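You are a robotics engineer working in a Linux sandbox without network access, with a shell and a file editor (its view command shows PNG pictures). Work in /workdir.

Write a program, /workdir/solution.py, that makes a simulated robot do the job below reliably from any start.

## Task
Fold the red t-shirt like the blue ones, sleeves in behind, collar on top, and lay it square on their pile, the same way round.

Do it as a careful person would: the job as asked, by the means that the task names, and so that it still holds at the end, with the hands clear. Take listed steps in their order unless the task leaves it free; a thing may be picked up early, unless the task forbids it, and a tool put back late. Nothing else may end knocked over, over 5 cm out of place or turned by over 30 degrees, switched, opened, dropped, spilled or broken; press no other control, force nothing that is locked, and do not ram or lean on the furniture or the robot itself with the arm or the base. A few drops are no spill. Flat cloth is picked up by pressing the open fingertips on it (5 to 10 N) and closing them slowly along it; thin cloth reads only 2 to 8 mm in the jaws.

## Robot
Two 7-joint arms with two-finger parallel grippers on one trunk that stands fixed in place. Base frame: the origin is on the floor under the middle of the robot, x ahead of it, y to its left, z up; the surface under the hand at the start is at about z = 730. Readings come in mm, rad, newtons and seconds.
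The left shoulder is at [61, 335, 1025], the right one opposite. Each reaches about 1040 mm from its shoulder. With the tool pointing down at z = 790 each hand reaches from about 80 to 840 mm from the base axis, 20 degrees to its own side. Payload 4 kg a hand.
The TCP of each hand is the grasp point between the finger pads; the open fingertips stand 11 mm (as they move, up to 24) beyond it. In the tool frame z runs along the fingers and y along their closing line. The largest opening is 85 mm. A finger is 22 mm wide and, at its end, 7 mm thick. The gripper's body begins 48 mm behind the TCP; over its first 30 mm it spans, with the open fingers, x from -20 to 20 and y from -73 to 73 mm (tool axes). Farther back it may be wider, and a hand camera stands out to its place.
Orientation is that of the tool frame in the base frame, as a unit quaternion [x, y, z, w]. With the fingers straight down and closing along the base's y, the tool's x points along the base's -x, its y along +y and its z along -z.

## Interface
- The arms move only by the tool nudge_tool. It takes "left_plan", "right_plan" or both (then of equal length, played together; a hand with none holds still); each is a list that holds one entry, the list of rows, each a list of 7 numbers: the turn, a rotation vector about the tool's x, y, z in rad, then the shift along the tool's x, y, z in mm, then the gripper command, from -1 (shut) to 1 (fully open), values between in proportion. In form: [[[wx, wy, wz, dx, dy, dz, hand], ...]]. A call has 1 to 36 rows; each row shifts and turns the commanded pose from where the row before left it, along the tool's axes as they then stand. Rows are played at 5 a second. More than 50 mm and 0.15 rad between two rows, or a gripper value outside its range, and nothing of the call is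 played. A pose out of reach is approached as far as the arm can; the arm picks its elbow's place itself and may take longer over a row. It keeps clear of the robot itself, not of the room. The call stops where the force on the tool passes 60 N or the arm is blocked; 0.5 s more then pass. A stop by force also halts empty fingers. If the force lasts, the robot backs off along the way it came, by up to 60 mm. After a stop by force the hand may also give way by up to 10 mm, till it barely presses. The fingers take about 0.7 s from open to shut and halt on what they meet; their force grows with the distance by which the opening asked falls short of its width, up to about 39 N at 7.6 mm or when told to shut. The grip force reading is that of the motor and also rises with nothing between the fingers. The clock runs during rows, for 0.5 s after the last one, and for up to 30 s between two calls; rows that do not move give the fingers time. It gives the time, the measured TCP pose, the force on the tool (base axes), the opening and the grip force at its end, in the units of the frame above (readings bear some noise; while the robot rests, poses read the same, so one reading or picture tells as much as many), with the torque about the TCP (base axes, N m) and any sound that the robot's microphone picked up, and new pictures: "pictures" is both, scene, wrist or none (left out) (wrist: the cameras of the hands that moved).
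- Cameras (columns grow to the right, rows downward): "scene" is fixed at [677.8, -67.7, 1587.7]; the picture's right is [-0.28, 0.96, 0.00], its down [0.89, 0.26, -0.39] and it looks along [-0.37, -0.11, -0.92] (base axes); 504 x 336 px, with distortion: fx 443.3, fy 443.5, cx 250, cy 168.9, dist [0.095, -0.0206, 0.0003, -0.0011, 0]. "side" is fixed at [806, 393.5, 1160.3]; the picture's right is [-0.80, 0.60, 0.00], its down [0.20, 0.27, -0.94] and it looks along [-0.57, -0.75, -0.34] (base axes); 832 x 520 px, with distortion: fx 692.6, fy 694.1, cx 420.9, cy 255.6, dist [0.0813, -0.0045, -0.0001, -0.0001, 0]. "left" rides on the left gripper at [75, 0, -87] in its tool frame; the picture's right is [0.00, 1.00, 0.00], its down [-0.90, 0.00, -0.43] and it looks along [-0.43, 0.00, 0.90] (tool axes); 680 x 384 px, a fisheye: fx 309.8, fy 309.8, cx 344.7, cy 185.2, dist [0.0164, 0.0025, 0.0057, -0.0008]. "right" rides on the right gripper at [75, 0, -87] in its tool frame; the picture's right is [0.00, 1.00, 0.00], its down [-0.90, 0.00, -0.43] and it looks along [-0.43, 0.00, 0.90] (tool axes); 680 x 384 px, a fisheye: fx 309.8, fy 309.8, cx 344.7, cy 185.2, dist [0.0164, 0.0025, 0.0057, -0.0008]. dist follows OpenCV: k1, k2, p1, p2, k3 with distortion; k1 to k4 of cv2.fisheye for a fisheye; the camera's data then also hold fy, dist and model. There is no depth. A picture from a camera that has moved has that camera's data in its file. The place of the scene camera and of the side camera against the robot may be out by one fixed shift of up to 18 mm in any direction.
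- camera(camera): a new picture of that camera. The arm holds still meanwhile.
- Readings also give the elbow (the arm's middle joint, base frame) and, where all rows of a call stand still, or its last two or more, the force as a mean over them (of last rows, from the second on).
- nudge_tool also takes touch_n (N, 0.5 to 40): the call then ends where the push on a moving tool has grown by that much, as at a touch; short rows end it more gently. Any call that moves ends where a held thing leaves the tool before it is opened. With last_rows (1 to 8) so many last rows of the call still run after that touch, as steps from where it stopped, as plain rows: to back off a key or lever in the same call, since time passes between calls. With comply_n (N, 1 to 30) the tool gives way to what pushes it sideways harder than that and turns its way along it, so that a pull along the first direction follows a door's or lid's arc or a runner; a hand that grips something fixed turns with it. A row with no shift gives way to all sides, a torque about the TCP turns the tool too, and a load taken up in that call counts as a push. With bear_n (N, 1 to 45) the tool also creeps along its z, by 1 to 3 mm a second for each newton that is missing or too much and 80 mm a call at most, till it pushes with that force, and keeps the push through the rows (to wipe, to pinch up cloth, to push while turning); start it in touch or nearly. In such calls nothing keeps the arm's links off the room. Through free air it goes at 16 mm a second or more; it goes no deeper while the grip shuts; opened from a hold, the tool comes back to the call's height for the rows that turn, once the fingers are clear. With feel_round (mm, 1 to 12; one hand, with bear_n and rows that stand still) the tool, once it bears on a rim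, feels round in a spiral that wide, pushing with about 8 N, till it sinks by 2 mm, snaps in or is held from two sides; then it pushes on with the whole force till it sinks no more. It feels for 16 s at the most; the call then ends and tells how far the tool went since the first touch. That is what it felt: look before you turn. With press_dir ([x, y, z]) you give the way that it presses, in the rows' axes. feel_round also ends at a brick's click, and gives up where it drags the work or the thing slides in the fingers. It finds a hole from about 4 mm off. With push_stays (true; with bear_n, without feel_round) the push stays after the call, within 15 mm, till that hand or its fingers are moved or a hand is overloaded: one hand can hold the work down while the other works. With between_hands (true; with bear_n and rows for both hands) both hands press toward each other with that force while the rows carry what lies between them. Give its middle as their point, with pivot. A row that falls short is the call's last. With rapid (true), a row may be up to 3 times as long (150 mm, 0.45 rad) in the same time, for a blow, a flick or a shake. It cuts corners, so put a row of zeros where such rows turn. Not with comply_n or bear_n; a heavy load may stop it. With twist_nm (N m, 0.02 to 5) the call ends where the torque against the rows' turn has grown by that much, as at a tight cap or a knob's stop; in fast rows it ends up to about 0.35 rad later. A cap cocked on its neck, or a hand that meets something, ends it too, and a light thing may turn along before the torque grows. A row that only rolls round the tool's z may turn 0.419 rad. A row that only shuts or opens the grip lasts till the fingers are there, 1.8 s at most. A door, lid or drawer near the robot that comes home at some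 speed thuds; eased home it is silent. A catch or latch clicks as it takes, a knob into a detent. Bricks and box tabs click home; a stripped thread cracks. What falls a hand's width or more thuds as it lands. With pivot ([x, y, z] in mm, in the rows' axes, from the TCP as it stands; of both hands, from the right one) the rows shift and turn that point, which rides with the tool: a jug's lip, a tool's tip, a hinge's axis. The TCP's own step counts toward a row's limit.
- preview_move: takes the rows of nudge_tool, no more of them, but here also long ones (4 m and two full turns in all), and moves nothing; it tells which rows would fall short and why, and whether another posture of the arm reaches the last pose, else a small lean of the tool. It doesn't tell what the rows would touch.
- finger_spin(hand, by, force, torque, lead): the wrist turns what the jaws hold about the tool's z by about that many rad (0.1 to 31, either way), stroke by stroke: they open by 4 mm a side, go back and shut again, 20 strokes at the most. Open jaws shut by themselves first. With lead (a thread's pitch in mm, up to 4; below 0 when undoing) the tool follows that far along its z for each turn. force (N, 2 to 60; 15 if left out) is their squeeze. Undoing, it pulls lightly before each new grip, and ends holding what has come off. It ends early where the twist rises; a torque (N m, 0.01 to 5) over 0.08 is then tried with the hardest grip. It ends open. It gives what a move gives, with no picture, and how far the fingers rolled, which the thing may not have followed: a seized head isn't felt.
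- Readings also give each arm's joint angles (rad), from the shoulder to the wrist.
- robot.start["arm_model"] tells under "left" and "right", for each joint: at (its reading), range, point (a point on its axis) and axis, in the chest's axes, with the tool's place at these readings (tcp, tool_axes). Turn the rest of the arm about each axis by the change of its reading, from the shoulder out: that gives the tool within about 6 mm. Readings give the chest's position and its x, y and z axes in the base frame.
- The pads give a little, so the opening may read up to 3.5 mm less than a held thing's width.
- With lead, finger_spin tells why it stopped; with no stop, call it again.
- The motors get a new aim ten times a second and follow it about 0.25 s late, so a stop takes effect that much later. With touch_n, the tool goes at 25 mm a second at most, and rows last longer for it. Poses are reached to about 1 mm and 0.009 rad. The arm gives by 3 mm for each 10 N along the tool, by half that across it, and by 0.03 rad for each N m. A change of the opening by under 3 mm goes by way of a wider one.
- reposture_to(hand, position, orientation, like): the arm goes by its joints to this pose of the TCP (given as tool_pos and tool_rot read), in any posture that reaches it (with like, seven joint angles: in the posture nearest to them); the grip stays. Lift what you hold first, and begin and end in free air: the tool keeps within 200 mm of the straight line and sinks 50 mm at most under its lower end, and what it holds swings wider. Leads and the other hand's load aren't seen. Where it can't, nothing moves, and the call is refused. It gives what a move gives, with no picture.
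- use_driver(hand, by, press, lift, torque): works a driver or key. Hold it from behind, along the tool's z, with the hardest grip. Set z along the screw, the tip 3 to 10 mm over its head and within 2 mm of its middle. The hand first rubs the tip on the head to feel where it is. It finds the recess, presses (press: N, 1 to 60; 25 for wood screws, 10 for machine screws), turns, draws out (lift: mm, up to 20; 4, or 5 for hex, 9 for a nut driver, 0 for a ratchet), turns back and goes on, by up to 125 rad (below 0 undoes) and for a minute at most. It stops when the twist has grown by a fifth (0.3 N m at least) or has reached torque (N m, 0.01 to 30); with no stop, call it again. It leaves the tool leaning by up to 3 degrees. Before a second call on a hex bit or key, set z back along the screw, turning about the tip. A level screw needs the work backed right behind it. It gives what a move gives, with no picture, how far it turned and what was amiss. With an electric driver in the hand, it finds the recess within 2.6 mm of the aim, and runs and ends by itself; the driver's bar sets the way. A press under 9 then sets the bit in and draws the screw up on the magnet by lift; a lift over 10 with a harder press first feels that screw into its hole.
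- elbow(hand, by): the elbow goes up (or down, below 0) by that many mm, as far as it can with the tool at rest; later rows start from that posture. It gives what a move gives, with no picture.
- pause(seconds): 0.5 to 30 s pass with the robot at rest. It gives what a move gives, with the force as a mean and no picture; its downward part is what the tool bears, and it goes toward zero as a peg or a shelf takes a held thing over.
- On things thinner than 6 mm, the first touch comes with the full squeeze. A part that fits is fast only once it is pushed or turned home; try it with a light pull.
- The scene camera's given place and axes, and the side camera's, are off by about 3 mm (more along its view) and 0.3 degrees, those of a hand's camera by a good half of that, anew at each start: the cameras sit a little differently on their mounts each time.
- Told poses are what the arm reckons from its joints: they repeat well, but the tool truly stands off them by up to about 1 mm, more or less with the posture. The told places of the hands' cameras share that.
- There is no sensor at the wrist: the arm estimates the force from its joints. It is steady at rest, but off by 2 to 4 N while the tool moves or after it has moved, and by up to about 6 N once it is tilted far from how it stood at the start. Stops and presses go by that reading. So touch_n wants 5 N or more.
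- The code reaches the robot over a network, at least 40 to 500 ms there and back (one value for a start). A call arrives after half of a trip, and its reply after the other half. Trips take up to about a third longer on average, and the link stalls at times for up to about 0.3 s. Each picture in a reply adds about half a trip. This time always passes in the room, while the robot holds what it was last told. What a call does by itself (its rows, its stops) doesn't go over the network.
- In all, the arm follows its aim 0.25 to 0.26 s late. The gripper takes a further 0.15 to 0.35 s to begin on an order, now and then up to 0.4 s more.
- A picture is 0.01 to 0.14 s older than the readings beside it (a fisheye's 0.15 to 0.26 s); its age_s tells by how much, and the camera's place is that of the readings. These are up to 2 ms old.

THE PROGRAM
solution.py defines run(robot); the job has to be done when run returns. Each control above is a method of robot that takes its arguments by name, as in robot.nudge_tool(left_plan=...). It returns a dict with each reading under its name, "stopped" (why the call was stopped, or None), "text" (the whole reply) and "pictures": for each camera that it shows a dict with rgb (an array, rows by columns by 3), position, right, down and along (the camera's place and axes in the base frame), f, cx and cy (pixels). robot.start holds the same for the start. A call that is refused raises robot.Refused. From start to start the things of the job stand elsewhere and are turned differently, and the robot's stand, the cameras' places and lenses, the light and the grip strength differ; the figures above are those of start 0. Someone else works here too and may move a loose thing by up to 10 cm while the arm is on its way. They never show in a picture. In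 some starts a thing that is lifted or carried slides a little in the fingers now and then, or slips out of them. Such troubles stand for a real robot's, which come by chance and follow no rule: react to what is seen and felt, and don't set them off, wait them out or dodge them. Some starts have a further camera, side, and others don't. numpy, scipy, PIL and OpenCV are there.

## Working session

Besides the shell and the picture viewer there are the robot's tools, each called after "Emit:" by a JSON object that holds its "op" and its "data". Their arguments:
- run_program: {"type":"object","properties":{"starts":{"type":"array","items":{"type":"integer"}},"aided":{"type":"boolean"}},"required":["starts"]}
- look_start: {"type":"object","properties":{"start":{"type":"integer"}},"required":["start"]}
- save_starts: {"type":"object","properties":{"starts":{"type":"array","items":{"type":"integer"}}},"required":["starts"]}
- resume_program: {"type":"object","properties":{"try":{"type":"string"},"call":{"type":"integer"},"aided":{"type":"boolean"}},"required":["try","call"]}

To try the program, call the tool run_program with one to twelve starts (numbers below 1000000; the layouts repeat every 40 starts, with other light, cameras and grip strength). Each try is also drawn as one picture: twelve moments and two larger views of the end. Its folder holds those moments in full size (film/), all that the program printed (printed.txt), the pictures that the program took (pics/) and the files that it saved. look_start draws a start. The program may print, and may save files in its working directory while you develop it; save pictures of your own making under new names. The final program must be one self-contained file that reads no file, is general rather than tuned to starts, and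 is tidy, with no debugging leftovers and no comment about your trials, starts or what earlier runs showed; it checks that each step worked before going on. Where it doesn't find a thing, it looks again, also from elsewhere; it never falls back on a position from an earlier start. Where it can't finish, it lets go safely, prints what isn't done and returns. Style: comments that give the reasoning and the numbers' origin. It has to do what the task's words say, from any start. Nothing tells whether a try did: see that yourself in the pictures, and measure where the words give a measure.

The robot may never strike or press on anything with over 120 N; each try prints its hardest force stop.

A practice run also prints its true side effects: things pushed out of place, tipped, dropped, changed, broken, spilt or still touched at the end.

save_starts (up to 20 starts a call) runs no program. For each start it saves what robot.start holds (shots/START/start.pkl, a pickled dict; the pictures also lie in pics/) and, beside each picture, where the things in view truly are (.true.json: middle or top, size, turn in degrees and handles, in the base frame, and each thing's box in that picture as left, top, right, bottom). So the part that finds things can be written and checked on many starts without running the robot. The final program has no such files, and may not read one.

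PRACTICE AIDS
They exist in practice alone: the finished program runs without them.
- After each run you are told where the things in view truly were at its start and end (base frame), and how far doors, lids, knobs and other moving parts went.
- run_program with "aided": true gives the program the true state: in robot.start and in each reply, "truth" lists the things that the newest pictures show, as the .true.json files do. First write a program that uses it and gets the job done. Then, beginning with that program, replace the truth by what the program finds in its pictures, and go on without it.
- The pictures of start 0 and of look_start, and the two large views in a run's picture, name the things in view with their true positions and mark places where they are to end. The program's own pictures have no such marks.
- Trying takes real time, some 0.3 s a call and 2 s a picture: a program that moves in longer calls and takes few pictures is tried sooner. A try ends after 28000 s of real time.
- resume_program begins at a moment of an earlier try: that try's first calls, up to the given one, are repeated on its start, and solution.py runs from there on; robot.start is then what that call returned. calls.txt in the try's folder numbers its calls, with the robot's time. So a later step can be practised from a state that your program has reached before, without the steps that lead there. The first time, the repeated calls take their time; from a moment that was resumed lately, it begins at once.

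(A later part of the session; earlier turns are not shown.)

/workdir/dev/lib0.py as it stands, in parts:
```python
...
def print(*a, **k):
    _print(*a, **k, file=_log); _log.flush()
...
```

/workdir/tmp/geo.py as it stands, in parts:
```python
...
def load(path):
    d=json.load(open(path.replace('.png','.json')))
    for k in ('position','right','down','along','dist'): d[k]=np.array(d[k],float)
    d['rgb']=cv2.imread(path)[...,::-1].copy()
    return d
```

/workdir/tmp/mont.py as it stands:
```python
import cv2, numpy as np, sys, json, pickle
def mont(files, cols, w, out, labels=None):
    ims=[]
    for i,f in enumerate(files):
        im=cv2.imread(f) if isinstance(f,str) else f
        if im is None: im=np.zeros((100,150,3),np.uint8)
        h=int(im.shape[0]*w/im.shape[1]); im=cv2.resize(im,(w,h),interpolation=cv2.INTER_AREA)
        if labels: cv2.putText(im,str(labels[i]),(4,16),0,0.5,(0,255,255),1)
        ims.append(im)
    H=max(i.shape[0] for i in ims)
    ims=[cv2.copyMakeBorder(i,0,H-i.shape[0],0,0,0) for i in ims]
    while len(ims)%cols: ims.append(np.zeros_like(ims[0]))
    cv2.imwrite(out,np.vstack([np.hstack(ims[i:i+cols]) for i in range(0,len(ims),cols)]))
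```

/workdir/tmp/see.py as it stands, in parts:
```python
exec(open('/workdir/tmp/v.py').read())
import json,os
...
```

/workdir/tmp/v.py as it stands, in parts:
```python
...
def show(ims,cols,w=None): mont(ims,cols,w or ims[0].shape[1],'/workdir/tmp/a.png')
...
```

View /workdir/tmp/a.png

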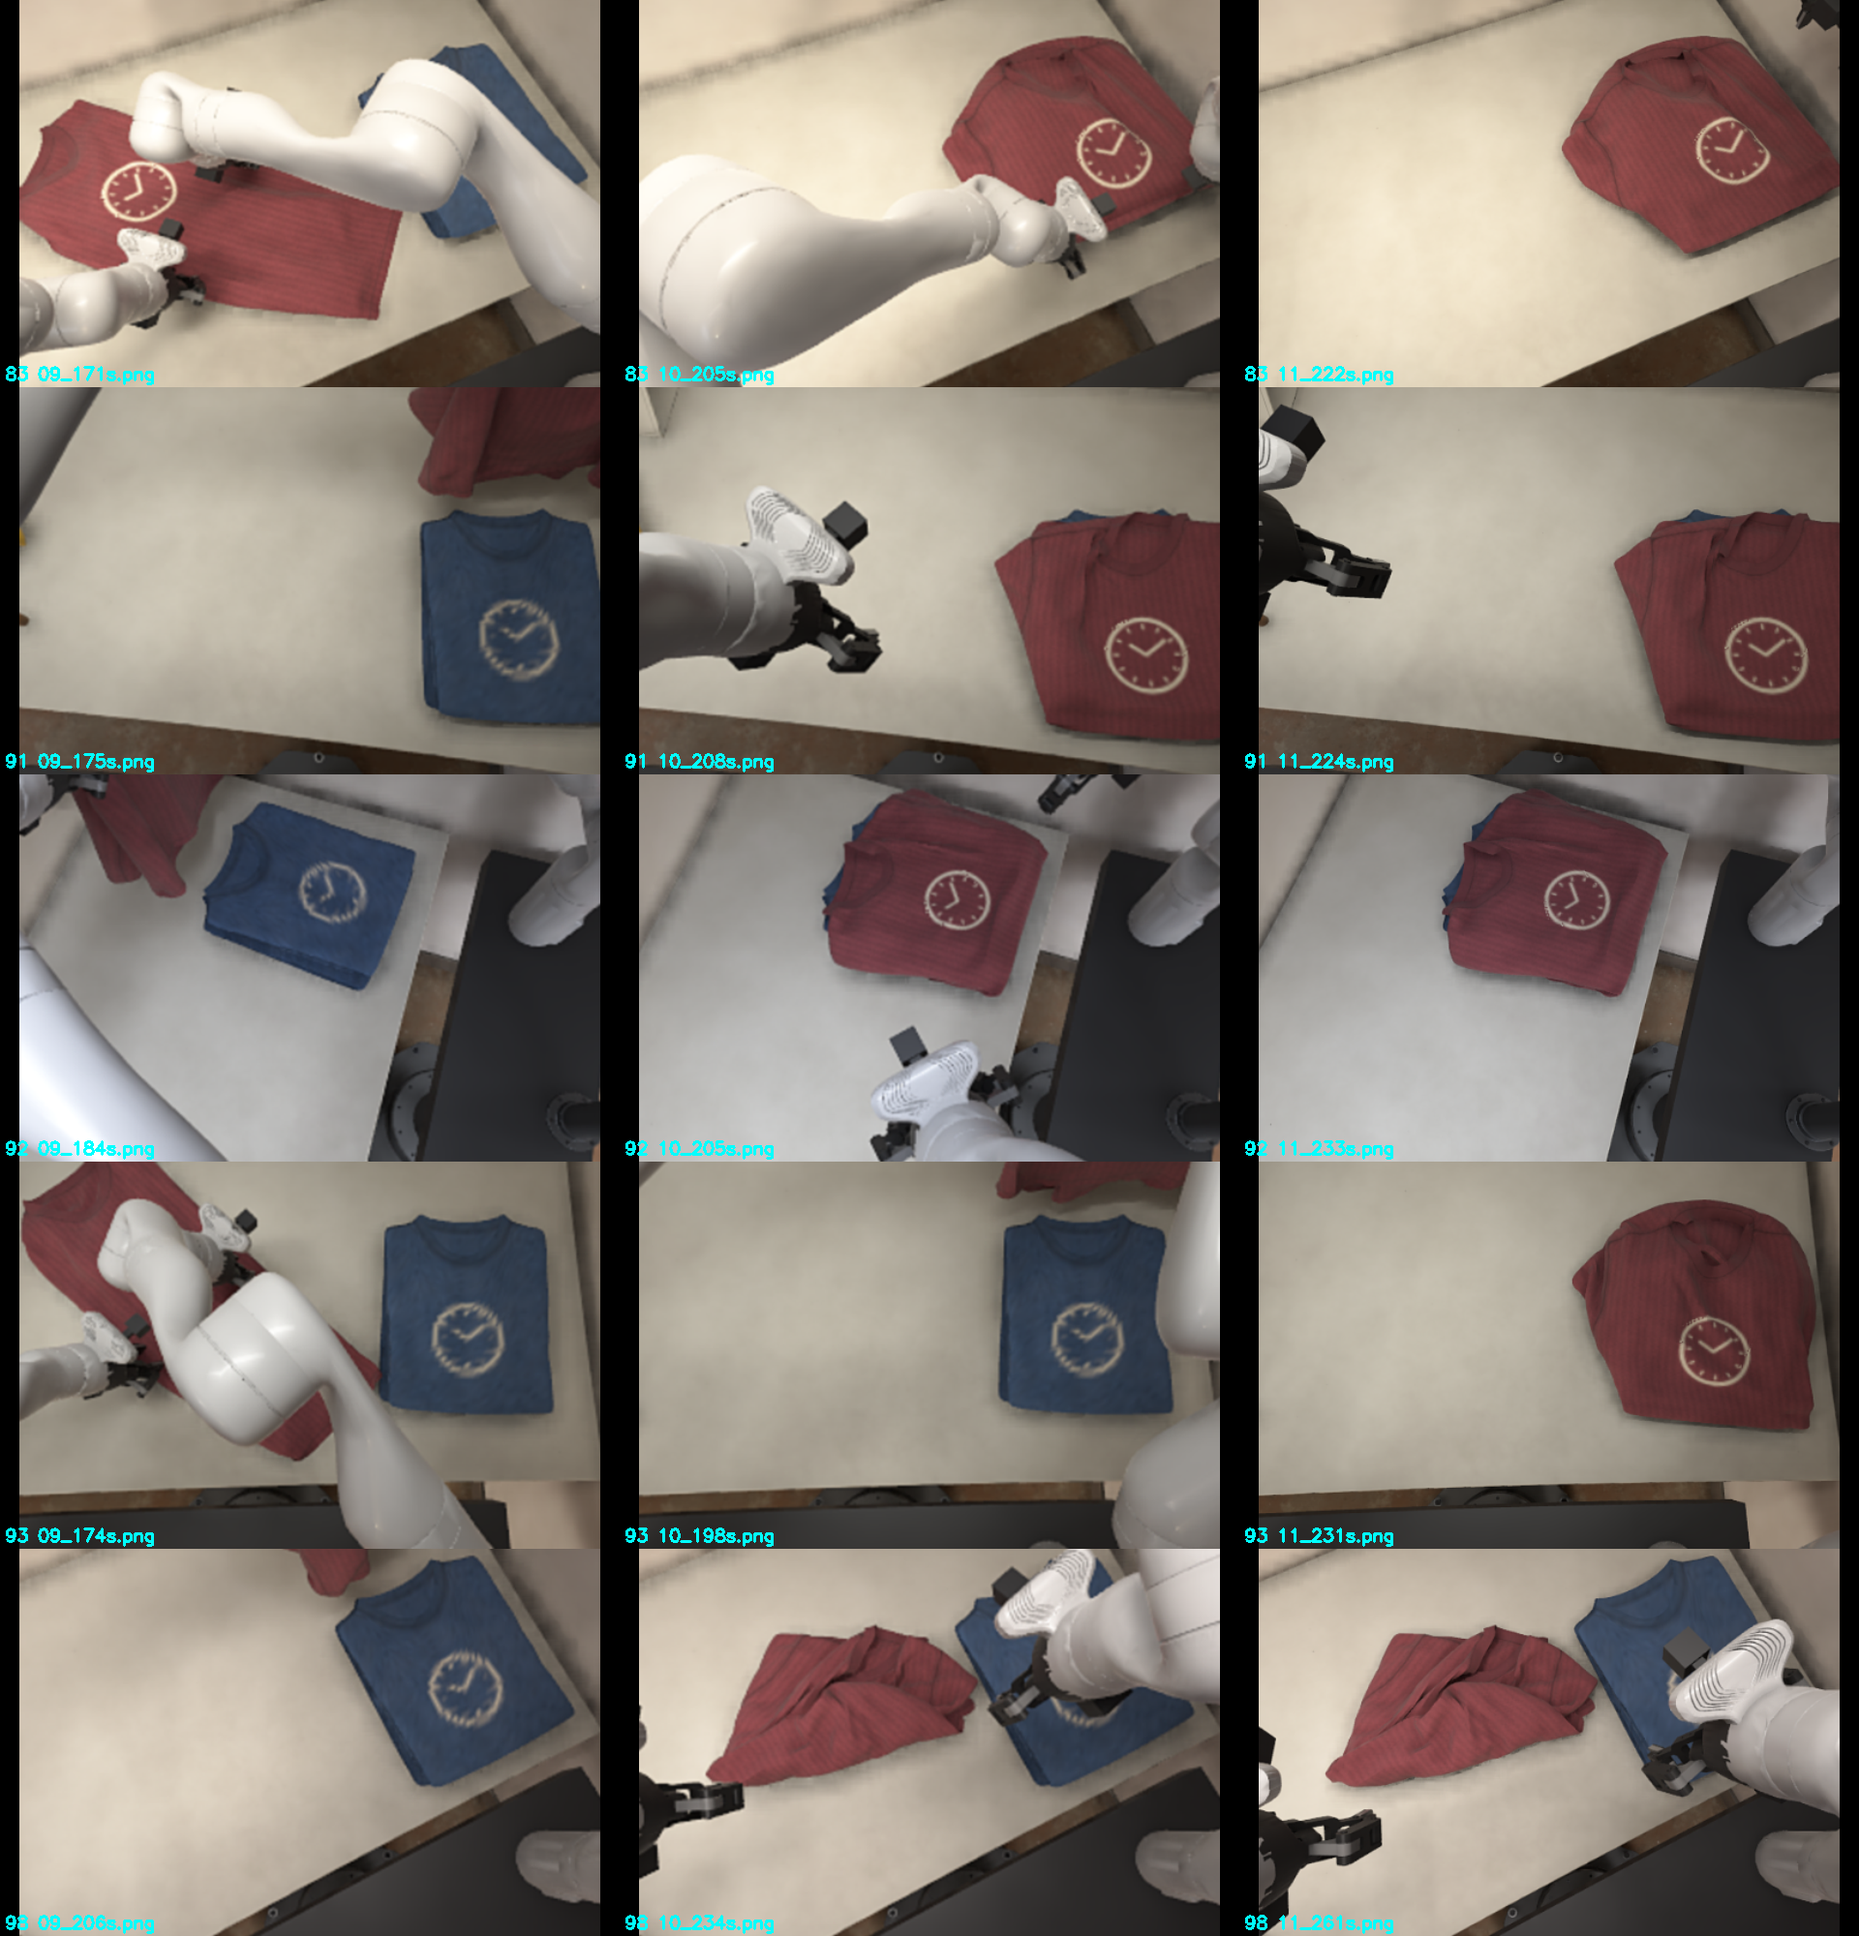

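```bash
cd /workdir && python3 - <<'EOF'
import json,glob
f=sorted(glob.glob('shots/0/pics/*scene*true.json')+glob.glob('shots/0/*scene*true.json'))[0]
for t in (lambda d:d if isinstance(d,list) else d.get('things',d))(json.load(open(f))):
    if 'shirt' in str(t): print(t)
EOF
for s in 83 91 92 93 96 98; do echo $s $(ls runs/015_start$s/pics/000_*.png | xargs -n1 basename) $(grep "pile measured" runs/015_start$s/log.txt) ; grep -A200 "STEP fold_lengthwise" runs/015_start$s/log.txt | sed '/STEP fold_across/q' | grep -E "TIGHT|J pinch" | awk '/TIGHT/{printf "%s:%s ",$2,$3; next} {print}'; echo; done; python3 -c "
import json;print(json.load(open('/workdir/runs/015_start93/pics/000_scene.json')))"
```

```text
{'name': 'red t-shirt', 'centre': [557.0, -108.0, 769.0], 'corners': [[434.0, -212.0, 740.0], [621.0, -236.0, 735.0], [670.0, -50.0, 776.0], [541.0, 34.0, 733.0]], 'top_z': 842.0, 'own_corners': [[518.0, -235.0, 732.0], [540.0, -155.0, 732.0], [626.0, -119.0, 731.0], [439.0, -193.0, 731.0]], 'lies_open': 0.14, 'neck': [562.0, 13.0, 732.0], 'box': [174, 200, 329, 340]}
{'name': 'folded blue t-shirt', 'centre': [515.0, -469.0, 759.0], 'size': [286.0, 372.0, 20.0], 'yaw': -91.0, 'tilt': 0, 'foot_top_z': [750.0, 769.0], 'box': [-15, 107, 175, 310]}
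{'name': 'folded blue t-shirt', 'centre': [532.0, -466.0, 739.0], 'size': [286.0, 372.0, 20.0], 'yaw': -93.0, 'tilt': 0, 'foot_top_z': [726.0, 752.0], 'box': [-3, 150, 180, 315]}
83 000_left.png 000_right.png 000_scene.png 000_side.png pile measured (543.2-384.3j) 2.0 362.8 275.7 top 33.2 sights 7
J pinch (690.8+338.8j) (638.3-213.5j) u -603.8 off pile 29.0
548.7:-3.6 553.7:7.4 558.7:3.7 563.7:5.9 568.7:2.5 573.7:2.6 578.7:4.8 583.7:0.8 588.7:4.7 593.7:1.4 598.7:6.6 603.7:10.6 608.7:13.7 
91 000_left.png 000_right.png 000_scene.png 000_side.png pile measured (489.7-274.8j) 5.3 364.1 276.7 top 32.3 sights 8
J pinch (657.2+468.3j) (635.6-90.3j) u -614.4 off pile 29.2
552.8:10.6 557.8:21.2 562.8:12.0 567.8:16.3 572.8:15.6 577.8:21.6 582.8:15.9 587.8:24.0 592.8:17.3 597.8:30.4 602.8:22.6 607.8:39.9 612.8:39.6 
92 000_left.png 000_right.png 000_scene.png 000_side.png pile measured (482.7-262.3j) -3.8 364.8 276.6 top 31.4 sights 8
J pinch (654.2+469.3j) (629.3-98.1j) u -621.6 off pile 35.5
563.3:9.6 568.3:20.2 573.3:16.3 578.3:17.7 583.3:15.3 588.3:17.1 593.3:12.1 598.3:12.4 603.3:13.1 608.3:18.1 613.3:29.0 618.3:29.4 623.3:35.4 
93 000_left.png 000_right.png 000_scene.png 000_side.png pile measured (491.4-418j) -3.5 364.6 278.6 top 29.7 sights 7
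J pinch (608.9+280.6j) (572.4-257.3j) u -589.0 off pile 24.4
531.5:1.1 536.5:1.8 541.5:1.4 546.5:1.8 551.5:4.9 556.5:3.5 561.5:1.8 566.5:-4.2 571.5:-2.5 576.5:-1.1 581.5:-2.5 586.5:0.0 591.5:-2.5 
96 000_left.png 000_right.png 000_scene.png 000_side.png pile measured (563.3-269.6j) -6.5 363.4 278.8 top 26.6 sights 8
J pinch (650.4+438.9j) (623.3-102.5j) u -585.7 off pile 34.5
539.3:9.6 544.3:15.3 549.3:14.9 554.3:14.2 559.3:20.6 564.3:10.6 569.3:21.9 574.3:15.6 579.3:13.5 584.3:26.2 589.3:24.1 594.3:23.7 599.3:24.1 
98 000_left.png 000_right.png 000_scene.png 000_side.png pile measured (421.6-349.3j) 0.8 363.3 280.6 top 29.9 sights 8
J pinch (616.5+395.4j) (583.9-172.5j) u -619.5 off pile 33.8
565.6:11.7 570.6:16.6 575.6:18.5 580.6:17.7 585.6:15.0 590.6:24.4 595.6:14.9 600.6:21.1 605.6:22.0 610.6:23.6 615.6:21.5 620.6:25.8 625.6:37.0 
{'position': [257.7, -129.3, 1635.0], 'right': [-0.0213, -0.9998, 0.0], 'down': [-0.9841, 0.021, -0.1766], 'along': [0.1766, -0.0038, -0.9843], 'f': 443.3, 'cx': 250.0, 'cy': 168.9, 'fy': 443.5, 'dist': [0.095, -0.0206, 0.0003, -0.0011, 0], 'model': 'radial', 'age_s': 0.024}
```

```bash
cd /workdir && cat > tmp/q.py <<'EOF'
exec(open('/workdir/tmp/v.py').read())
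ims=[]
for s in (83,91,98,93):
    f=sorted(glob.glob(f'/workdir/runs/015_start{s}/top_*strip*.png'))[0]
    im=cv2.resize(cv2.imread(f),None,fx=1.6,fy=1.6,interpolation=cv2.INTER_CUBIC); im=cv2.resize(im,(928,608)); cv2.putText(im,str(s),(5,600),0,0.8,(255,255,0),2); ims.append(im)
show(ims,2)
EOF
python3 tmp/q.py
```

```text
(no output)
```

View /workdir/tmp/a.png

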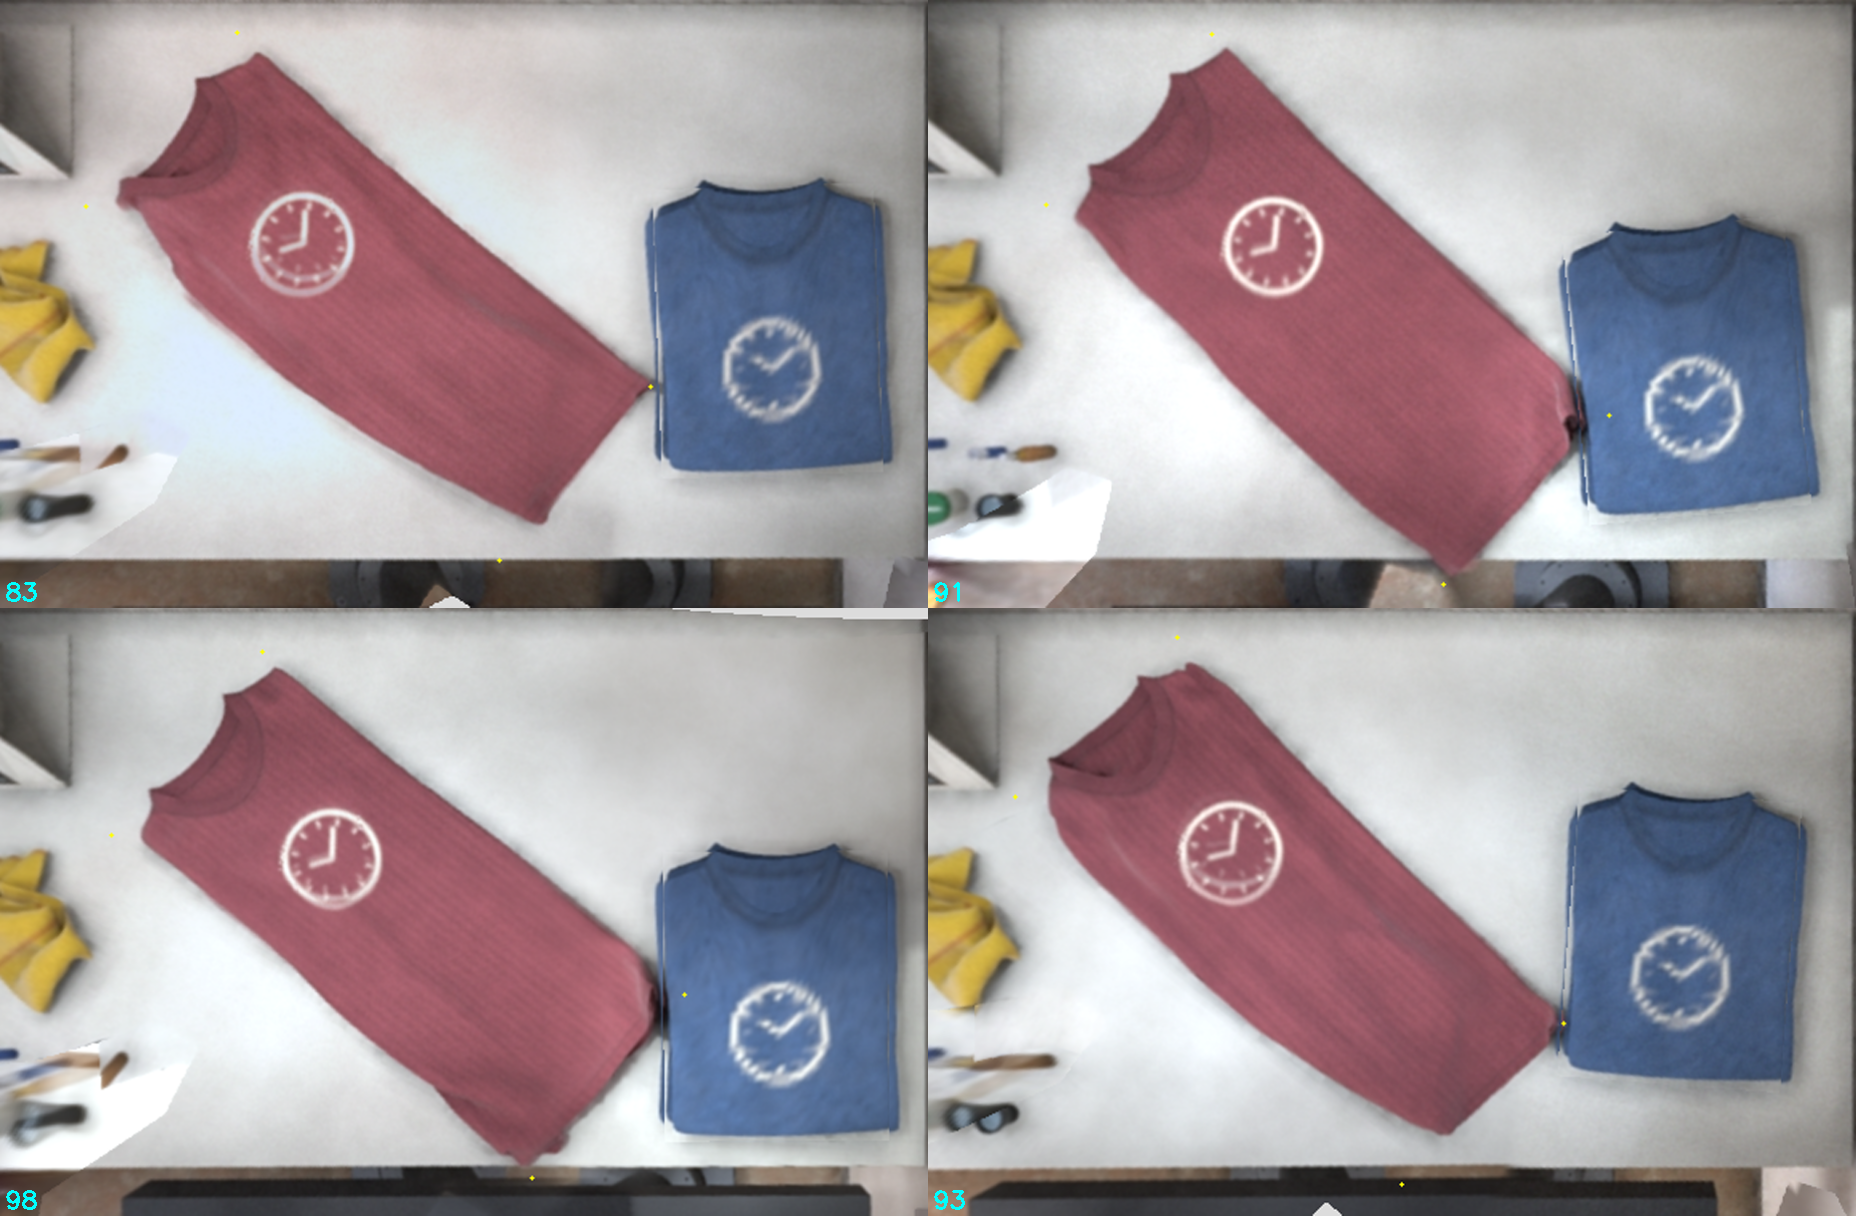

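```bash
cd /workdir && cat src/a_head.py src/b_arms.py
```

```text
"""Fold the red t-shirt like the blue ones and lay it on their pile.

Cloth never quite does as told, so the program is a loop: look at the bench, see how far the
shirt has come, and take the one step that fits.

    crumpled          -> open it out: hang it by its corners till one side lies flat
    one side flat     -> back up: turn it over;  print up: fold it lengthwise, sleeves behind
    a neat strip      -> fold it across and lay it on the pile
    a neat packet     -> draw it square onto the pile, or finish

Places and directions on the bench are complex numbers, x + iy of the base frame. Heights count
from the bench top. Lengths are in mm and angles in degrees.
"""
from collections import namedtuple

import cv2
import numpy as np
from scipy.optimize import minimize
from scipy.spatial import cKDTree
from scipy.spatial.transform import Rotation
import time  #DEV
_log = open("log.txt", "w"); _t0 = time.time()  #DEV
def note(*a): print(*[np.round(v, 1) if isinstance(v, (float, complex, np.ndarray, np.floating)) else v for v in a], file=_log, flush=True)  #DEV


class Setback(Exception):
    """A step did not work. The hands let go, and the loop looks again."""


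def toward(degrees):
    return np.exp(1j * np.radians(degrees))


def angle(z):
    return np.degrees(np.angle(z))


def unit(z):
    return z / (np.abs(z) + 1e-9)


def xy(z):
    return np.stack([np.real(z), np.imag(z)], -1)


def nearest_turn(degrees, to):
    return to + (degrees - to + 180) % 360 - 180


# ---------------------------------------------------------------------------------------------
# The arms
# ---------------------------------------------------------------------------------------------
HANDS = ("left", "right")
BENCH_Z = 730.0
SHOULDER = {"left": 61 + 335j, "right": 61 - 335j}
SHOULDER_HEIGHT = 1025 - BENCH_Z
UPPER_ARM, FOREARM, WRIST_TO_TIP = 421.0, 314.0, 332.0      # from the robot's arm model
TIP = 22.0                                                  # nearly shut fingertips beyond the TCP
CAMERA = np.array([75.0, 0.0, -87.0 - TIP])                 # from the fingertips, in tool axes
OPEN, PINCH = 85.0, 35.0                                    # a 35 mm pinch raises a ridge that holds

# A pose is an array of five: the fingertips' place and height, the way the camera stands out
# from the hand (the fingers close across that), the way and angle by which the fingers lean out
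# of the vertical, and the opening.
AT, HEIGHT, ROLL, LEAN, GAP = range(5)


def pose(at, height, roll, lean=0j, gap=0.0):
    return np.array([at, height, roll, lean, gap], complex)


def outward(hand, at):
    return unit(at - SHOULDER[hand])


def plain(hand, at, height, gap=0.0):
    """The arm's easiest pose at a place: the camera on the side away from the shoulder."""
    return pose(at, height, angle(outward(hand, at)), gap=gap)


def tool_frame(p):
    """The TCP's position and the tool's axes at a pose."""
    tilt = Rotation.from_rotvec([p[LEAN].imag, -p[LEAN].real, 0], degrees=True)
    axes = (tilt * Rotation.from_euler("z", p[ROLL].real, degrees=True)).as_matrix() @ np.diag([1.0, -1, -1])
    return np.array([p[AT].real, p[AT].imag, BENCH_Z + p[HEIGHT].real]) - TIP * axes[:, 2], axes


def arm_shape(hand, at, height, lean):
    """Elbow and wrist (from the shoulder) and the fingers' direction, with the elbow straight up."""
    tilt = np.radians(np.abs(lean))
    fingers = np.concatenate([xy(np.sin(tilt) * unit(lean)), -np.cos(tilt)[..., None]], -1)
    wrist = np.append(xy(at - SHOULDER[hand]), height - SHOULDER_HEIGHT) - WRIST_TO_TIP * fingers
    far = np.linalg.norm(wrist, axis=-1, keepdims=True)
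    along = wrist / far
    up = [0, 0, 1] - along * along[..., 2:]
    part = (far ** 2 + UPPER_ARM ** 2 - FOREARM ** 2) / (2 * far)
    rise = np.sqrt(np.maximum(UPPER_ARM ** 2 - part ** 2, 0))
    return part * along + rise * up / np.linalg.norm(up, axis=-1, keepdims=True), wrist, fingers


def in_reach(hand, at, height, lean):
    """Keeps 20 mm short of the stretched arm, and some degrees short of the elbow's and wrist's stops."""
    elbow, wrist, fingers = arm_shape(hand, at, height, np.asarray(lean))
    far = np.linalg.norm(wrist, axis=-1)
    bend = np.sum((wrist - elbow) * fingers, axis=-1) / FOREARM
    return (far > 270) & (far < UPPER_ARM + FOREARM - 20) & (bend > np.cos(np.radians(105)))


def lean_needed(hand, at, height, sideways=0.0):
    """The least outward lean with which the hand gets to a place; infinite if none will do."""
    leans = np.arange(-30.0, 125.0, 2.0)
    fine = in_reach(hand, at, height, (leans + 1j * sideways) * outward(hand, at))
    return leans[fine][0] if fine.any() else np.inf


def eye(hand, at, distance):
    """A pose whose camera looks at a place from as steeply above as the arm can manage."""
    out = outward(hand, at)
    for lean in range(19, 86, 3):
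        # The camera looks 25 degrees back. The place is put 6 above the picture's middle: the fingers hide its foot.
        sight = tool_frame(pose(0, 0, 0, (lean - 19) * out))[1][:, 2]
        tips = -distance * sight - tool_frame(pose(0, 0, angle(out), lean * out))[1] @ CAMERA
        p = pose(at + complex(*tips[:2]), tips[2], angle(out), lean * out, OPEN)
        if in_reach(hand, p[AT], tips[2], p[LEAN]):
            break
    return p


class Arms:
    """Moves the hands through poses, and raises Setback if they don't get there."""

    def __init__(self, robot):
        self.robot, self.reading = robot, robot.start
        self.gap = {h: OPEN if self.opening(h) > 20 else 0.0 for h in HANDS}
        self.floor = lambda p: 0.0      # the least height that is safe at a pose

    def opening(self, hand):
        return self.reading[hand + "_opening"]

    def holds(self, hand):
        """Cloth reads 2 to 8 mm in the jaws, and empty jaws read 0."""
        return self.gap[hand] == 0 and self.opening(hand) > 0.8

    def frame(self, hand):
        return (np.array(self.reading[hand + "_tool_pos"], float),
                Rotation.from_quat(self.reading[hand + "_tool_rot"]).as_matrix())

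    def pose(self, hand, up=0.0, gap=None):
        """The hand's present pose, or that pose raised or with another opening."""
        tcp, axes = self.frame(hand)
        tips = tcp + TIP * axes[:, 2]
        at = complex(*tips[:2])
        lean = np.degrees(np.arccos(np.clip(-axes[2, 2], -1, 1))) * unit(complex(*axes[:2, 2]))
        side = tool_frame(pose(0, 0, 0, lean))[1].T @ axes[:, 0]
        roll = nearest_turn(-angle(complex(*side[:2])), angle(outward(hand, at)))
        return pose(at, tips[2] - BENCH_Z + up, roll, lean, self.gap[hand] if gap is None else gap)

    def call(self, control, **arguments):
        try:
            self.reading = getattr(self.robot, control)(**arguments)
        except self.robot.Refused as why:
            raise Setback(f"{control} was refused: {why}")
        self.info(control)  #DEV
        if self.reading["stopped"]:
            raise Setback(f"a move was stopped: {self.reading['stopped']}")
    def info(self, tag):  #DEV
        r = self.reading; self.n = getattr(self, "n", 0) + 1  #DEV
        note(f"  #{self.n} {tag[:5]} t={r['time']} real={time.time()-_t0:.0f}", *[f"{h[0].upper()}({p[AT].real:.0f},{p[AT].imag:.0f},{p[HEIGHT].real:.0f}) r{p[ROLL].real:.0f} l{abs(p[LEAN]):.0f} o{r[h+'_opening']} F{np.linalg.norm(r[h+'_ft_force']):.0f} sw{self.swing(h):.0f}" for h in HANDS for p in [self.pose(h)]])  #DEV
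        for l in r["text"].split("\n"):  #DEV
            if not l.split(":")[0].strip().endswith(("time", "_pos", "_rot", "_force", "_torque", "_opening", " angles", "_elbow", "tool's z of", "chest position", "mean force", "chest axes", "taken")): note("     >", l[:240])  #DEV
        for t in r.get("truth") or []:  #DEV
            if "red t" in t["name"] and r.get("pictures"): note("     truth", np.array(t["own_corners"] + [t["neck"]], int).tolist(), t["lies_open"], t["top_z"])  #DEV

    def move(self, *legs, step=45.0, settle=0, **options):
        """Go through legs, each a pose by hand, in rows of `step` mm, then stand for `settle` rows."""
        hands = [h for h in HANDS if any(h in leg for leg in legs)]
        path = [np.array([self.pose(h) for h in hands])]
        for leg in legs:
            goal = np.array([leg.get(h, p) for h, p in zip(hands, path[-1])])
            change = np.abs(goal - path[-1])
            rows = max(1, np.hypot(change[:, AT], change[:, HEIGHT]).max() / leg.get("step", step),
                       change[:, ROLL].max() / 7)
            path += list(np.linspace(path[-1], goal, int(np.ceil(rows)) + 1)[1:])
        path = np.array(path)
        for i, hand in enumerate(hands):
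            self.lean_to_reach(hand, path[:, i])
            path[1:, i, HEIGHT] = [max(p[HEIGHT].real, self.floor(p)) for p in path[1:, i]]
        # A row may shift 50 mm and turn 8.6 degrees; longer ones are split.
        fine = []
        for a, b in zip(path, path[1:]):
            change = np.abs(b - a)
            rows = max(1, np.hypot(change[:, AT], change[:, HEIGHT]).max() / 46,
                       np.hypot(change[:, ROLL] + change[:, LEAN] * np.abs(a[:, LEAN]) / 200, change[:, LEAN]).max() / 8.2)
            fine += list(np.linspace(a, b, int(np.ceil(rows)) + 1)[1:])
        self.play(hands, fine + fine[-1:] * settle, **options)

    @staticmethod
    def lean_to_reach(hand, track):
        """Lean a track's poses outward where the arm needs it, beginning early: 4 degrees a row."""
        out = outward(hand, track[:, AT])
        lean = track[:, LEAN] / out
        need = np.array([lean_needed(hand, p[AT], p[HEIGHT].real, own.imag) for p, own in zip(track, lean)])
        need[0] = min(need[0], lean[0].real)
        if np.isinf(need).any():
            raise Setback(f"the {hand} hand cannot reach that far")
        row = np.arange(len(need))
        need = np.max(need - 4 * np.abs(row[:, None] - row), axis=1)
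        track[1:, LEAN] += (np.maximum(need - lean.real, 0) * out)[1:]

    def play(self, hands, path, pictures=None, **options):
        """Play one pose by hand and row, 36 rows a call."""
        for first in range(0, len(path), 36):
            part, plans = np.array(path[first:first + 36]), {}
            for i, hand in enumerate(hands):
                (tcp, axes), rows = self.frame(hand), []
                for p in part[:, i]:
                    to, to_axes = tool_frame(p)
                    turn = Rotation.from_matrix(axes.T @ to_axes).as_rotvec()
                    turn *= min(1, 0.149 / (np.linalg.norm(turn) + 1e-9))
                    grip = np.clip(2 * p[GAP].real / OPEN - 1, -1, 1)
                    rows.append([float(v) for v in (*turn, *axes.T @ (to - tcp), grip)])
                    tcp, axes = to, axes @ Rotation.from_rotvec(turn).as_matrix()
                plans[hand + "_plan"] = [rows]
                self.gap[hand] = part[-1, i, GAP].real
            if pictures and first + 36 >= len(path):
                plans["pictures"] = pictures
            self.call("nudge_tool", **plans, **options)
            # A row that falls short ends the call without a stop, so compare the poses.
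            for hand, p in zip(hands, part[-1]):
                if "bear_n" not in options and np.linalg.norm(self.frame(hand)[0] - tool_frame(p)[0]) > 25:
                    raise Setback(f"the {hand} hand did not get to its place")

    def swing(self, hand):
        """By how many mm the elbow stands off its place straight up."""
        p = self.pose(hand)
        upright = arm_shape(hand, p[AT], p[HEIGHT].real, np.asarray(p[LEAN]))[0]
        shoulder = np.append(xy(SHOULDER[hand]), BENCH_Z + SHOULDER_HEIGHT)
        return np.linalg.norm(self.reading[hand + "_elbow"] - shoulder - upright)

    def stand_upright(self, hand, p):
        """Go to a pose by the joints, elbow straight up: so it is clear of the wall and the other arm."""
        elbow, wrist, fingers = arm_shape(hand, p[AT], p[HEIGHT].real, np.asarray(p[LEAN]))
        upper, fore = elbow / UPPER_ARM, (wrist - elbow) / FOREARM
        base = np.arctan2(wrist[1], wrist[0]) * (-1 if hand == "left" else 1)
        bends = np.arccos(np.clip([upper[2], upper @ fore, fore @ fingers], -1, 1))
        tcp, axes = tool_frame(p)
        self.call("reposture_to", hand=hand, position=tcp.tolist(),
                  orientation=Rotation.from_matrix(axes).as_quat().tolist(),
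                  like=[float(v) for v in (base, bends[0], 0, bends[1], 0, bends[2], 0)])

    def look(self, poses):
        """Pictures from the hands' cameras at these poses, taken at rest."""
        self.move(poses, settle=2, pictures="wrist")
        return [self.reading["pictures"][h] for h in poses]

    def pinch(self, spots, others=None):
        """Pinch up the cloth at a pose by hand: press the open fingertips on it and shut them slowly."""
        hands = [h for h in HANDS if h in spots]

        def over(height):
            return {h: p + pose(0, height, 0, gap=PINCH) for h, p in spots.items()}
        self.move({**(others or {}), **over(150)}, over(15), settle=1)
        # Under bear_n the hands sink by themselves, 3 mm a row or more, till they press.
        sinking = round(max(self.pose(h)[HEIGHT].real for h in hands) / 3)
        path = []
        for row, gap in enumerate([PINCH] * sinking + list(np.linspace(PINCH, 0, 7)[1:]) + [0, 0]):
            # Rows that only shut the grip would hurry it; a wiggle of under a millimetre keeps them slow.
            wiggle = 0.7 * (-1) ** row * (row >= sinking)
            path.append([p + pose(wiggle * toward(p[ROLL].real), 0, 0) for p in (self.pose(h, gap=gap) for h in hands)])
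        self.play(hands, path, bear_n=8)
        self.check_hold(*hands)

    def tighten(self):
        """Draw the hands apart, 5 mm at a time, till the cloth between them pulls; give their distance then."""
        poses = [self.pose(h) for h in HANDS]
        line, pulls = poses[0][AT] - poses[1][AT], []
        def spread_to(spread):  #DEV
            self.move({h: p + pose(end * spread * unit(line), 0, 0) for h, p, end in zip(HANDS, poses, (0.5, -0.5))}, settle=3)  #DEV
        for spread in range(5, 70, 5):
            spread_to(spread)
            self.check_hold(*HANDS)
            force = np.subtract(self.reading["right_ft_force"], self.reading["left_ft_force"])
            pulls.append((complex(*force[:2]) / unit(line)).real / 2)
            note("   TIGHT", abs(line) + spread, round(pulls[-1], 2) * 10, [(k, np.round(complex(*v[:2]) / unit(line), 1), v[2]) for k, v in self.reading.items() if "force" in k and "grip" not in k and np.ndim(v)])  #DEV
            if pulls[-1] - min(pulls) > 4:
                break
        return abs(line) + spread

    def check_hold(self, *hands):
        for hand in hands:
            if not self.holds(hand):
                raise Setback(f"the {hand} hand holds no cloth")

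    def release(self, *hands):
        """Open no wider than the pinch, lest the fingers push the cloth, and rise clear of it."""
        self.move({h: self.pose(h, gap=PINCH - 3) for h in hands}, {h: self.pose(h, 130, PINCH - 3) for h in hands})
```

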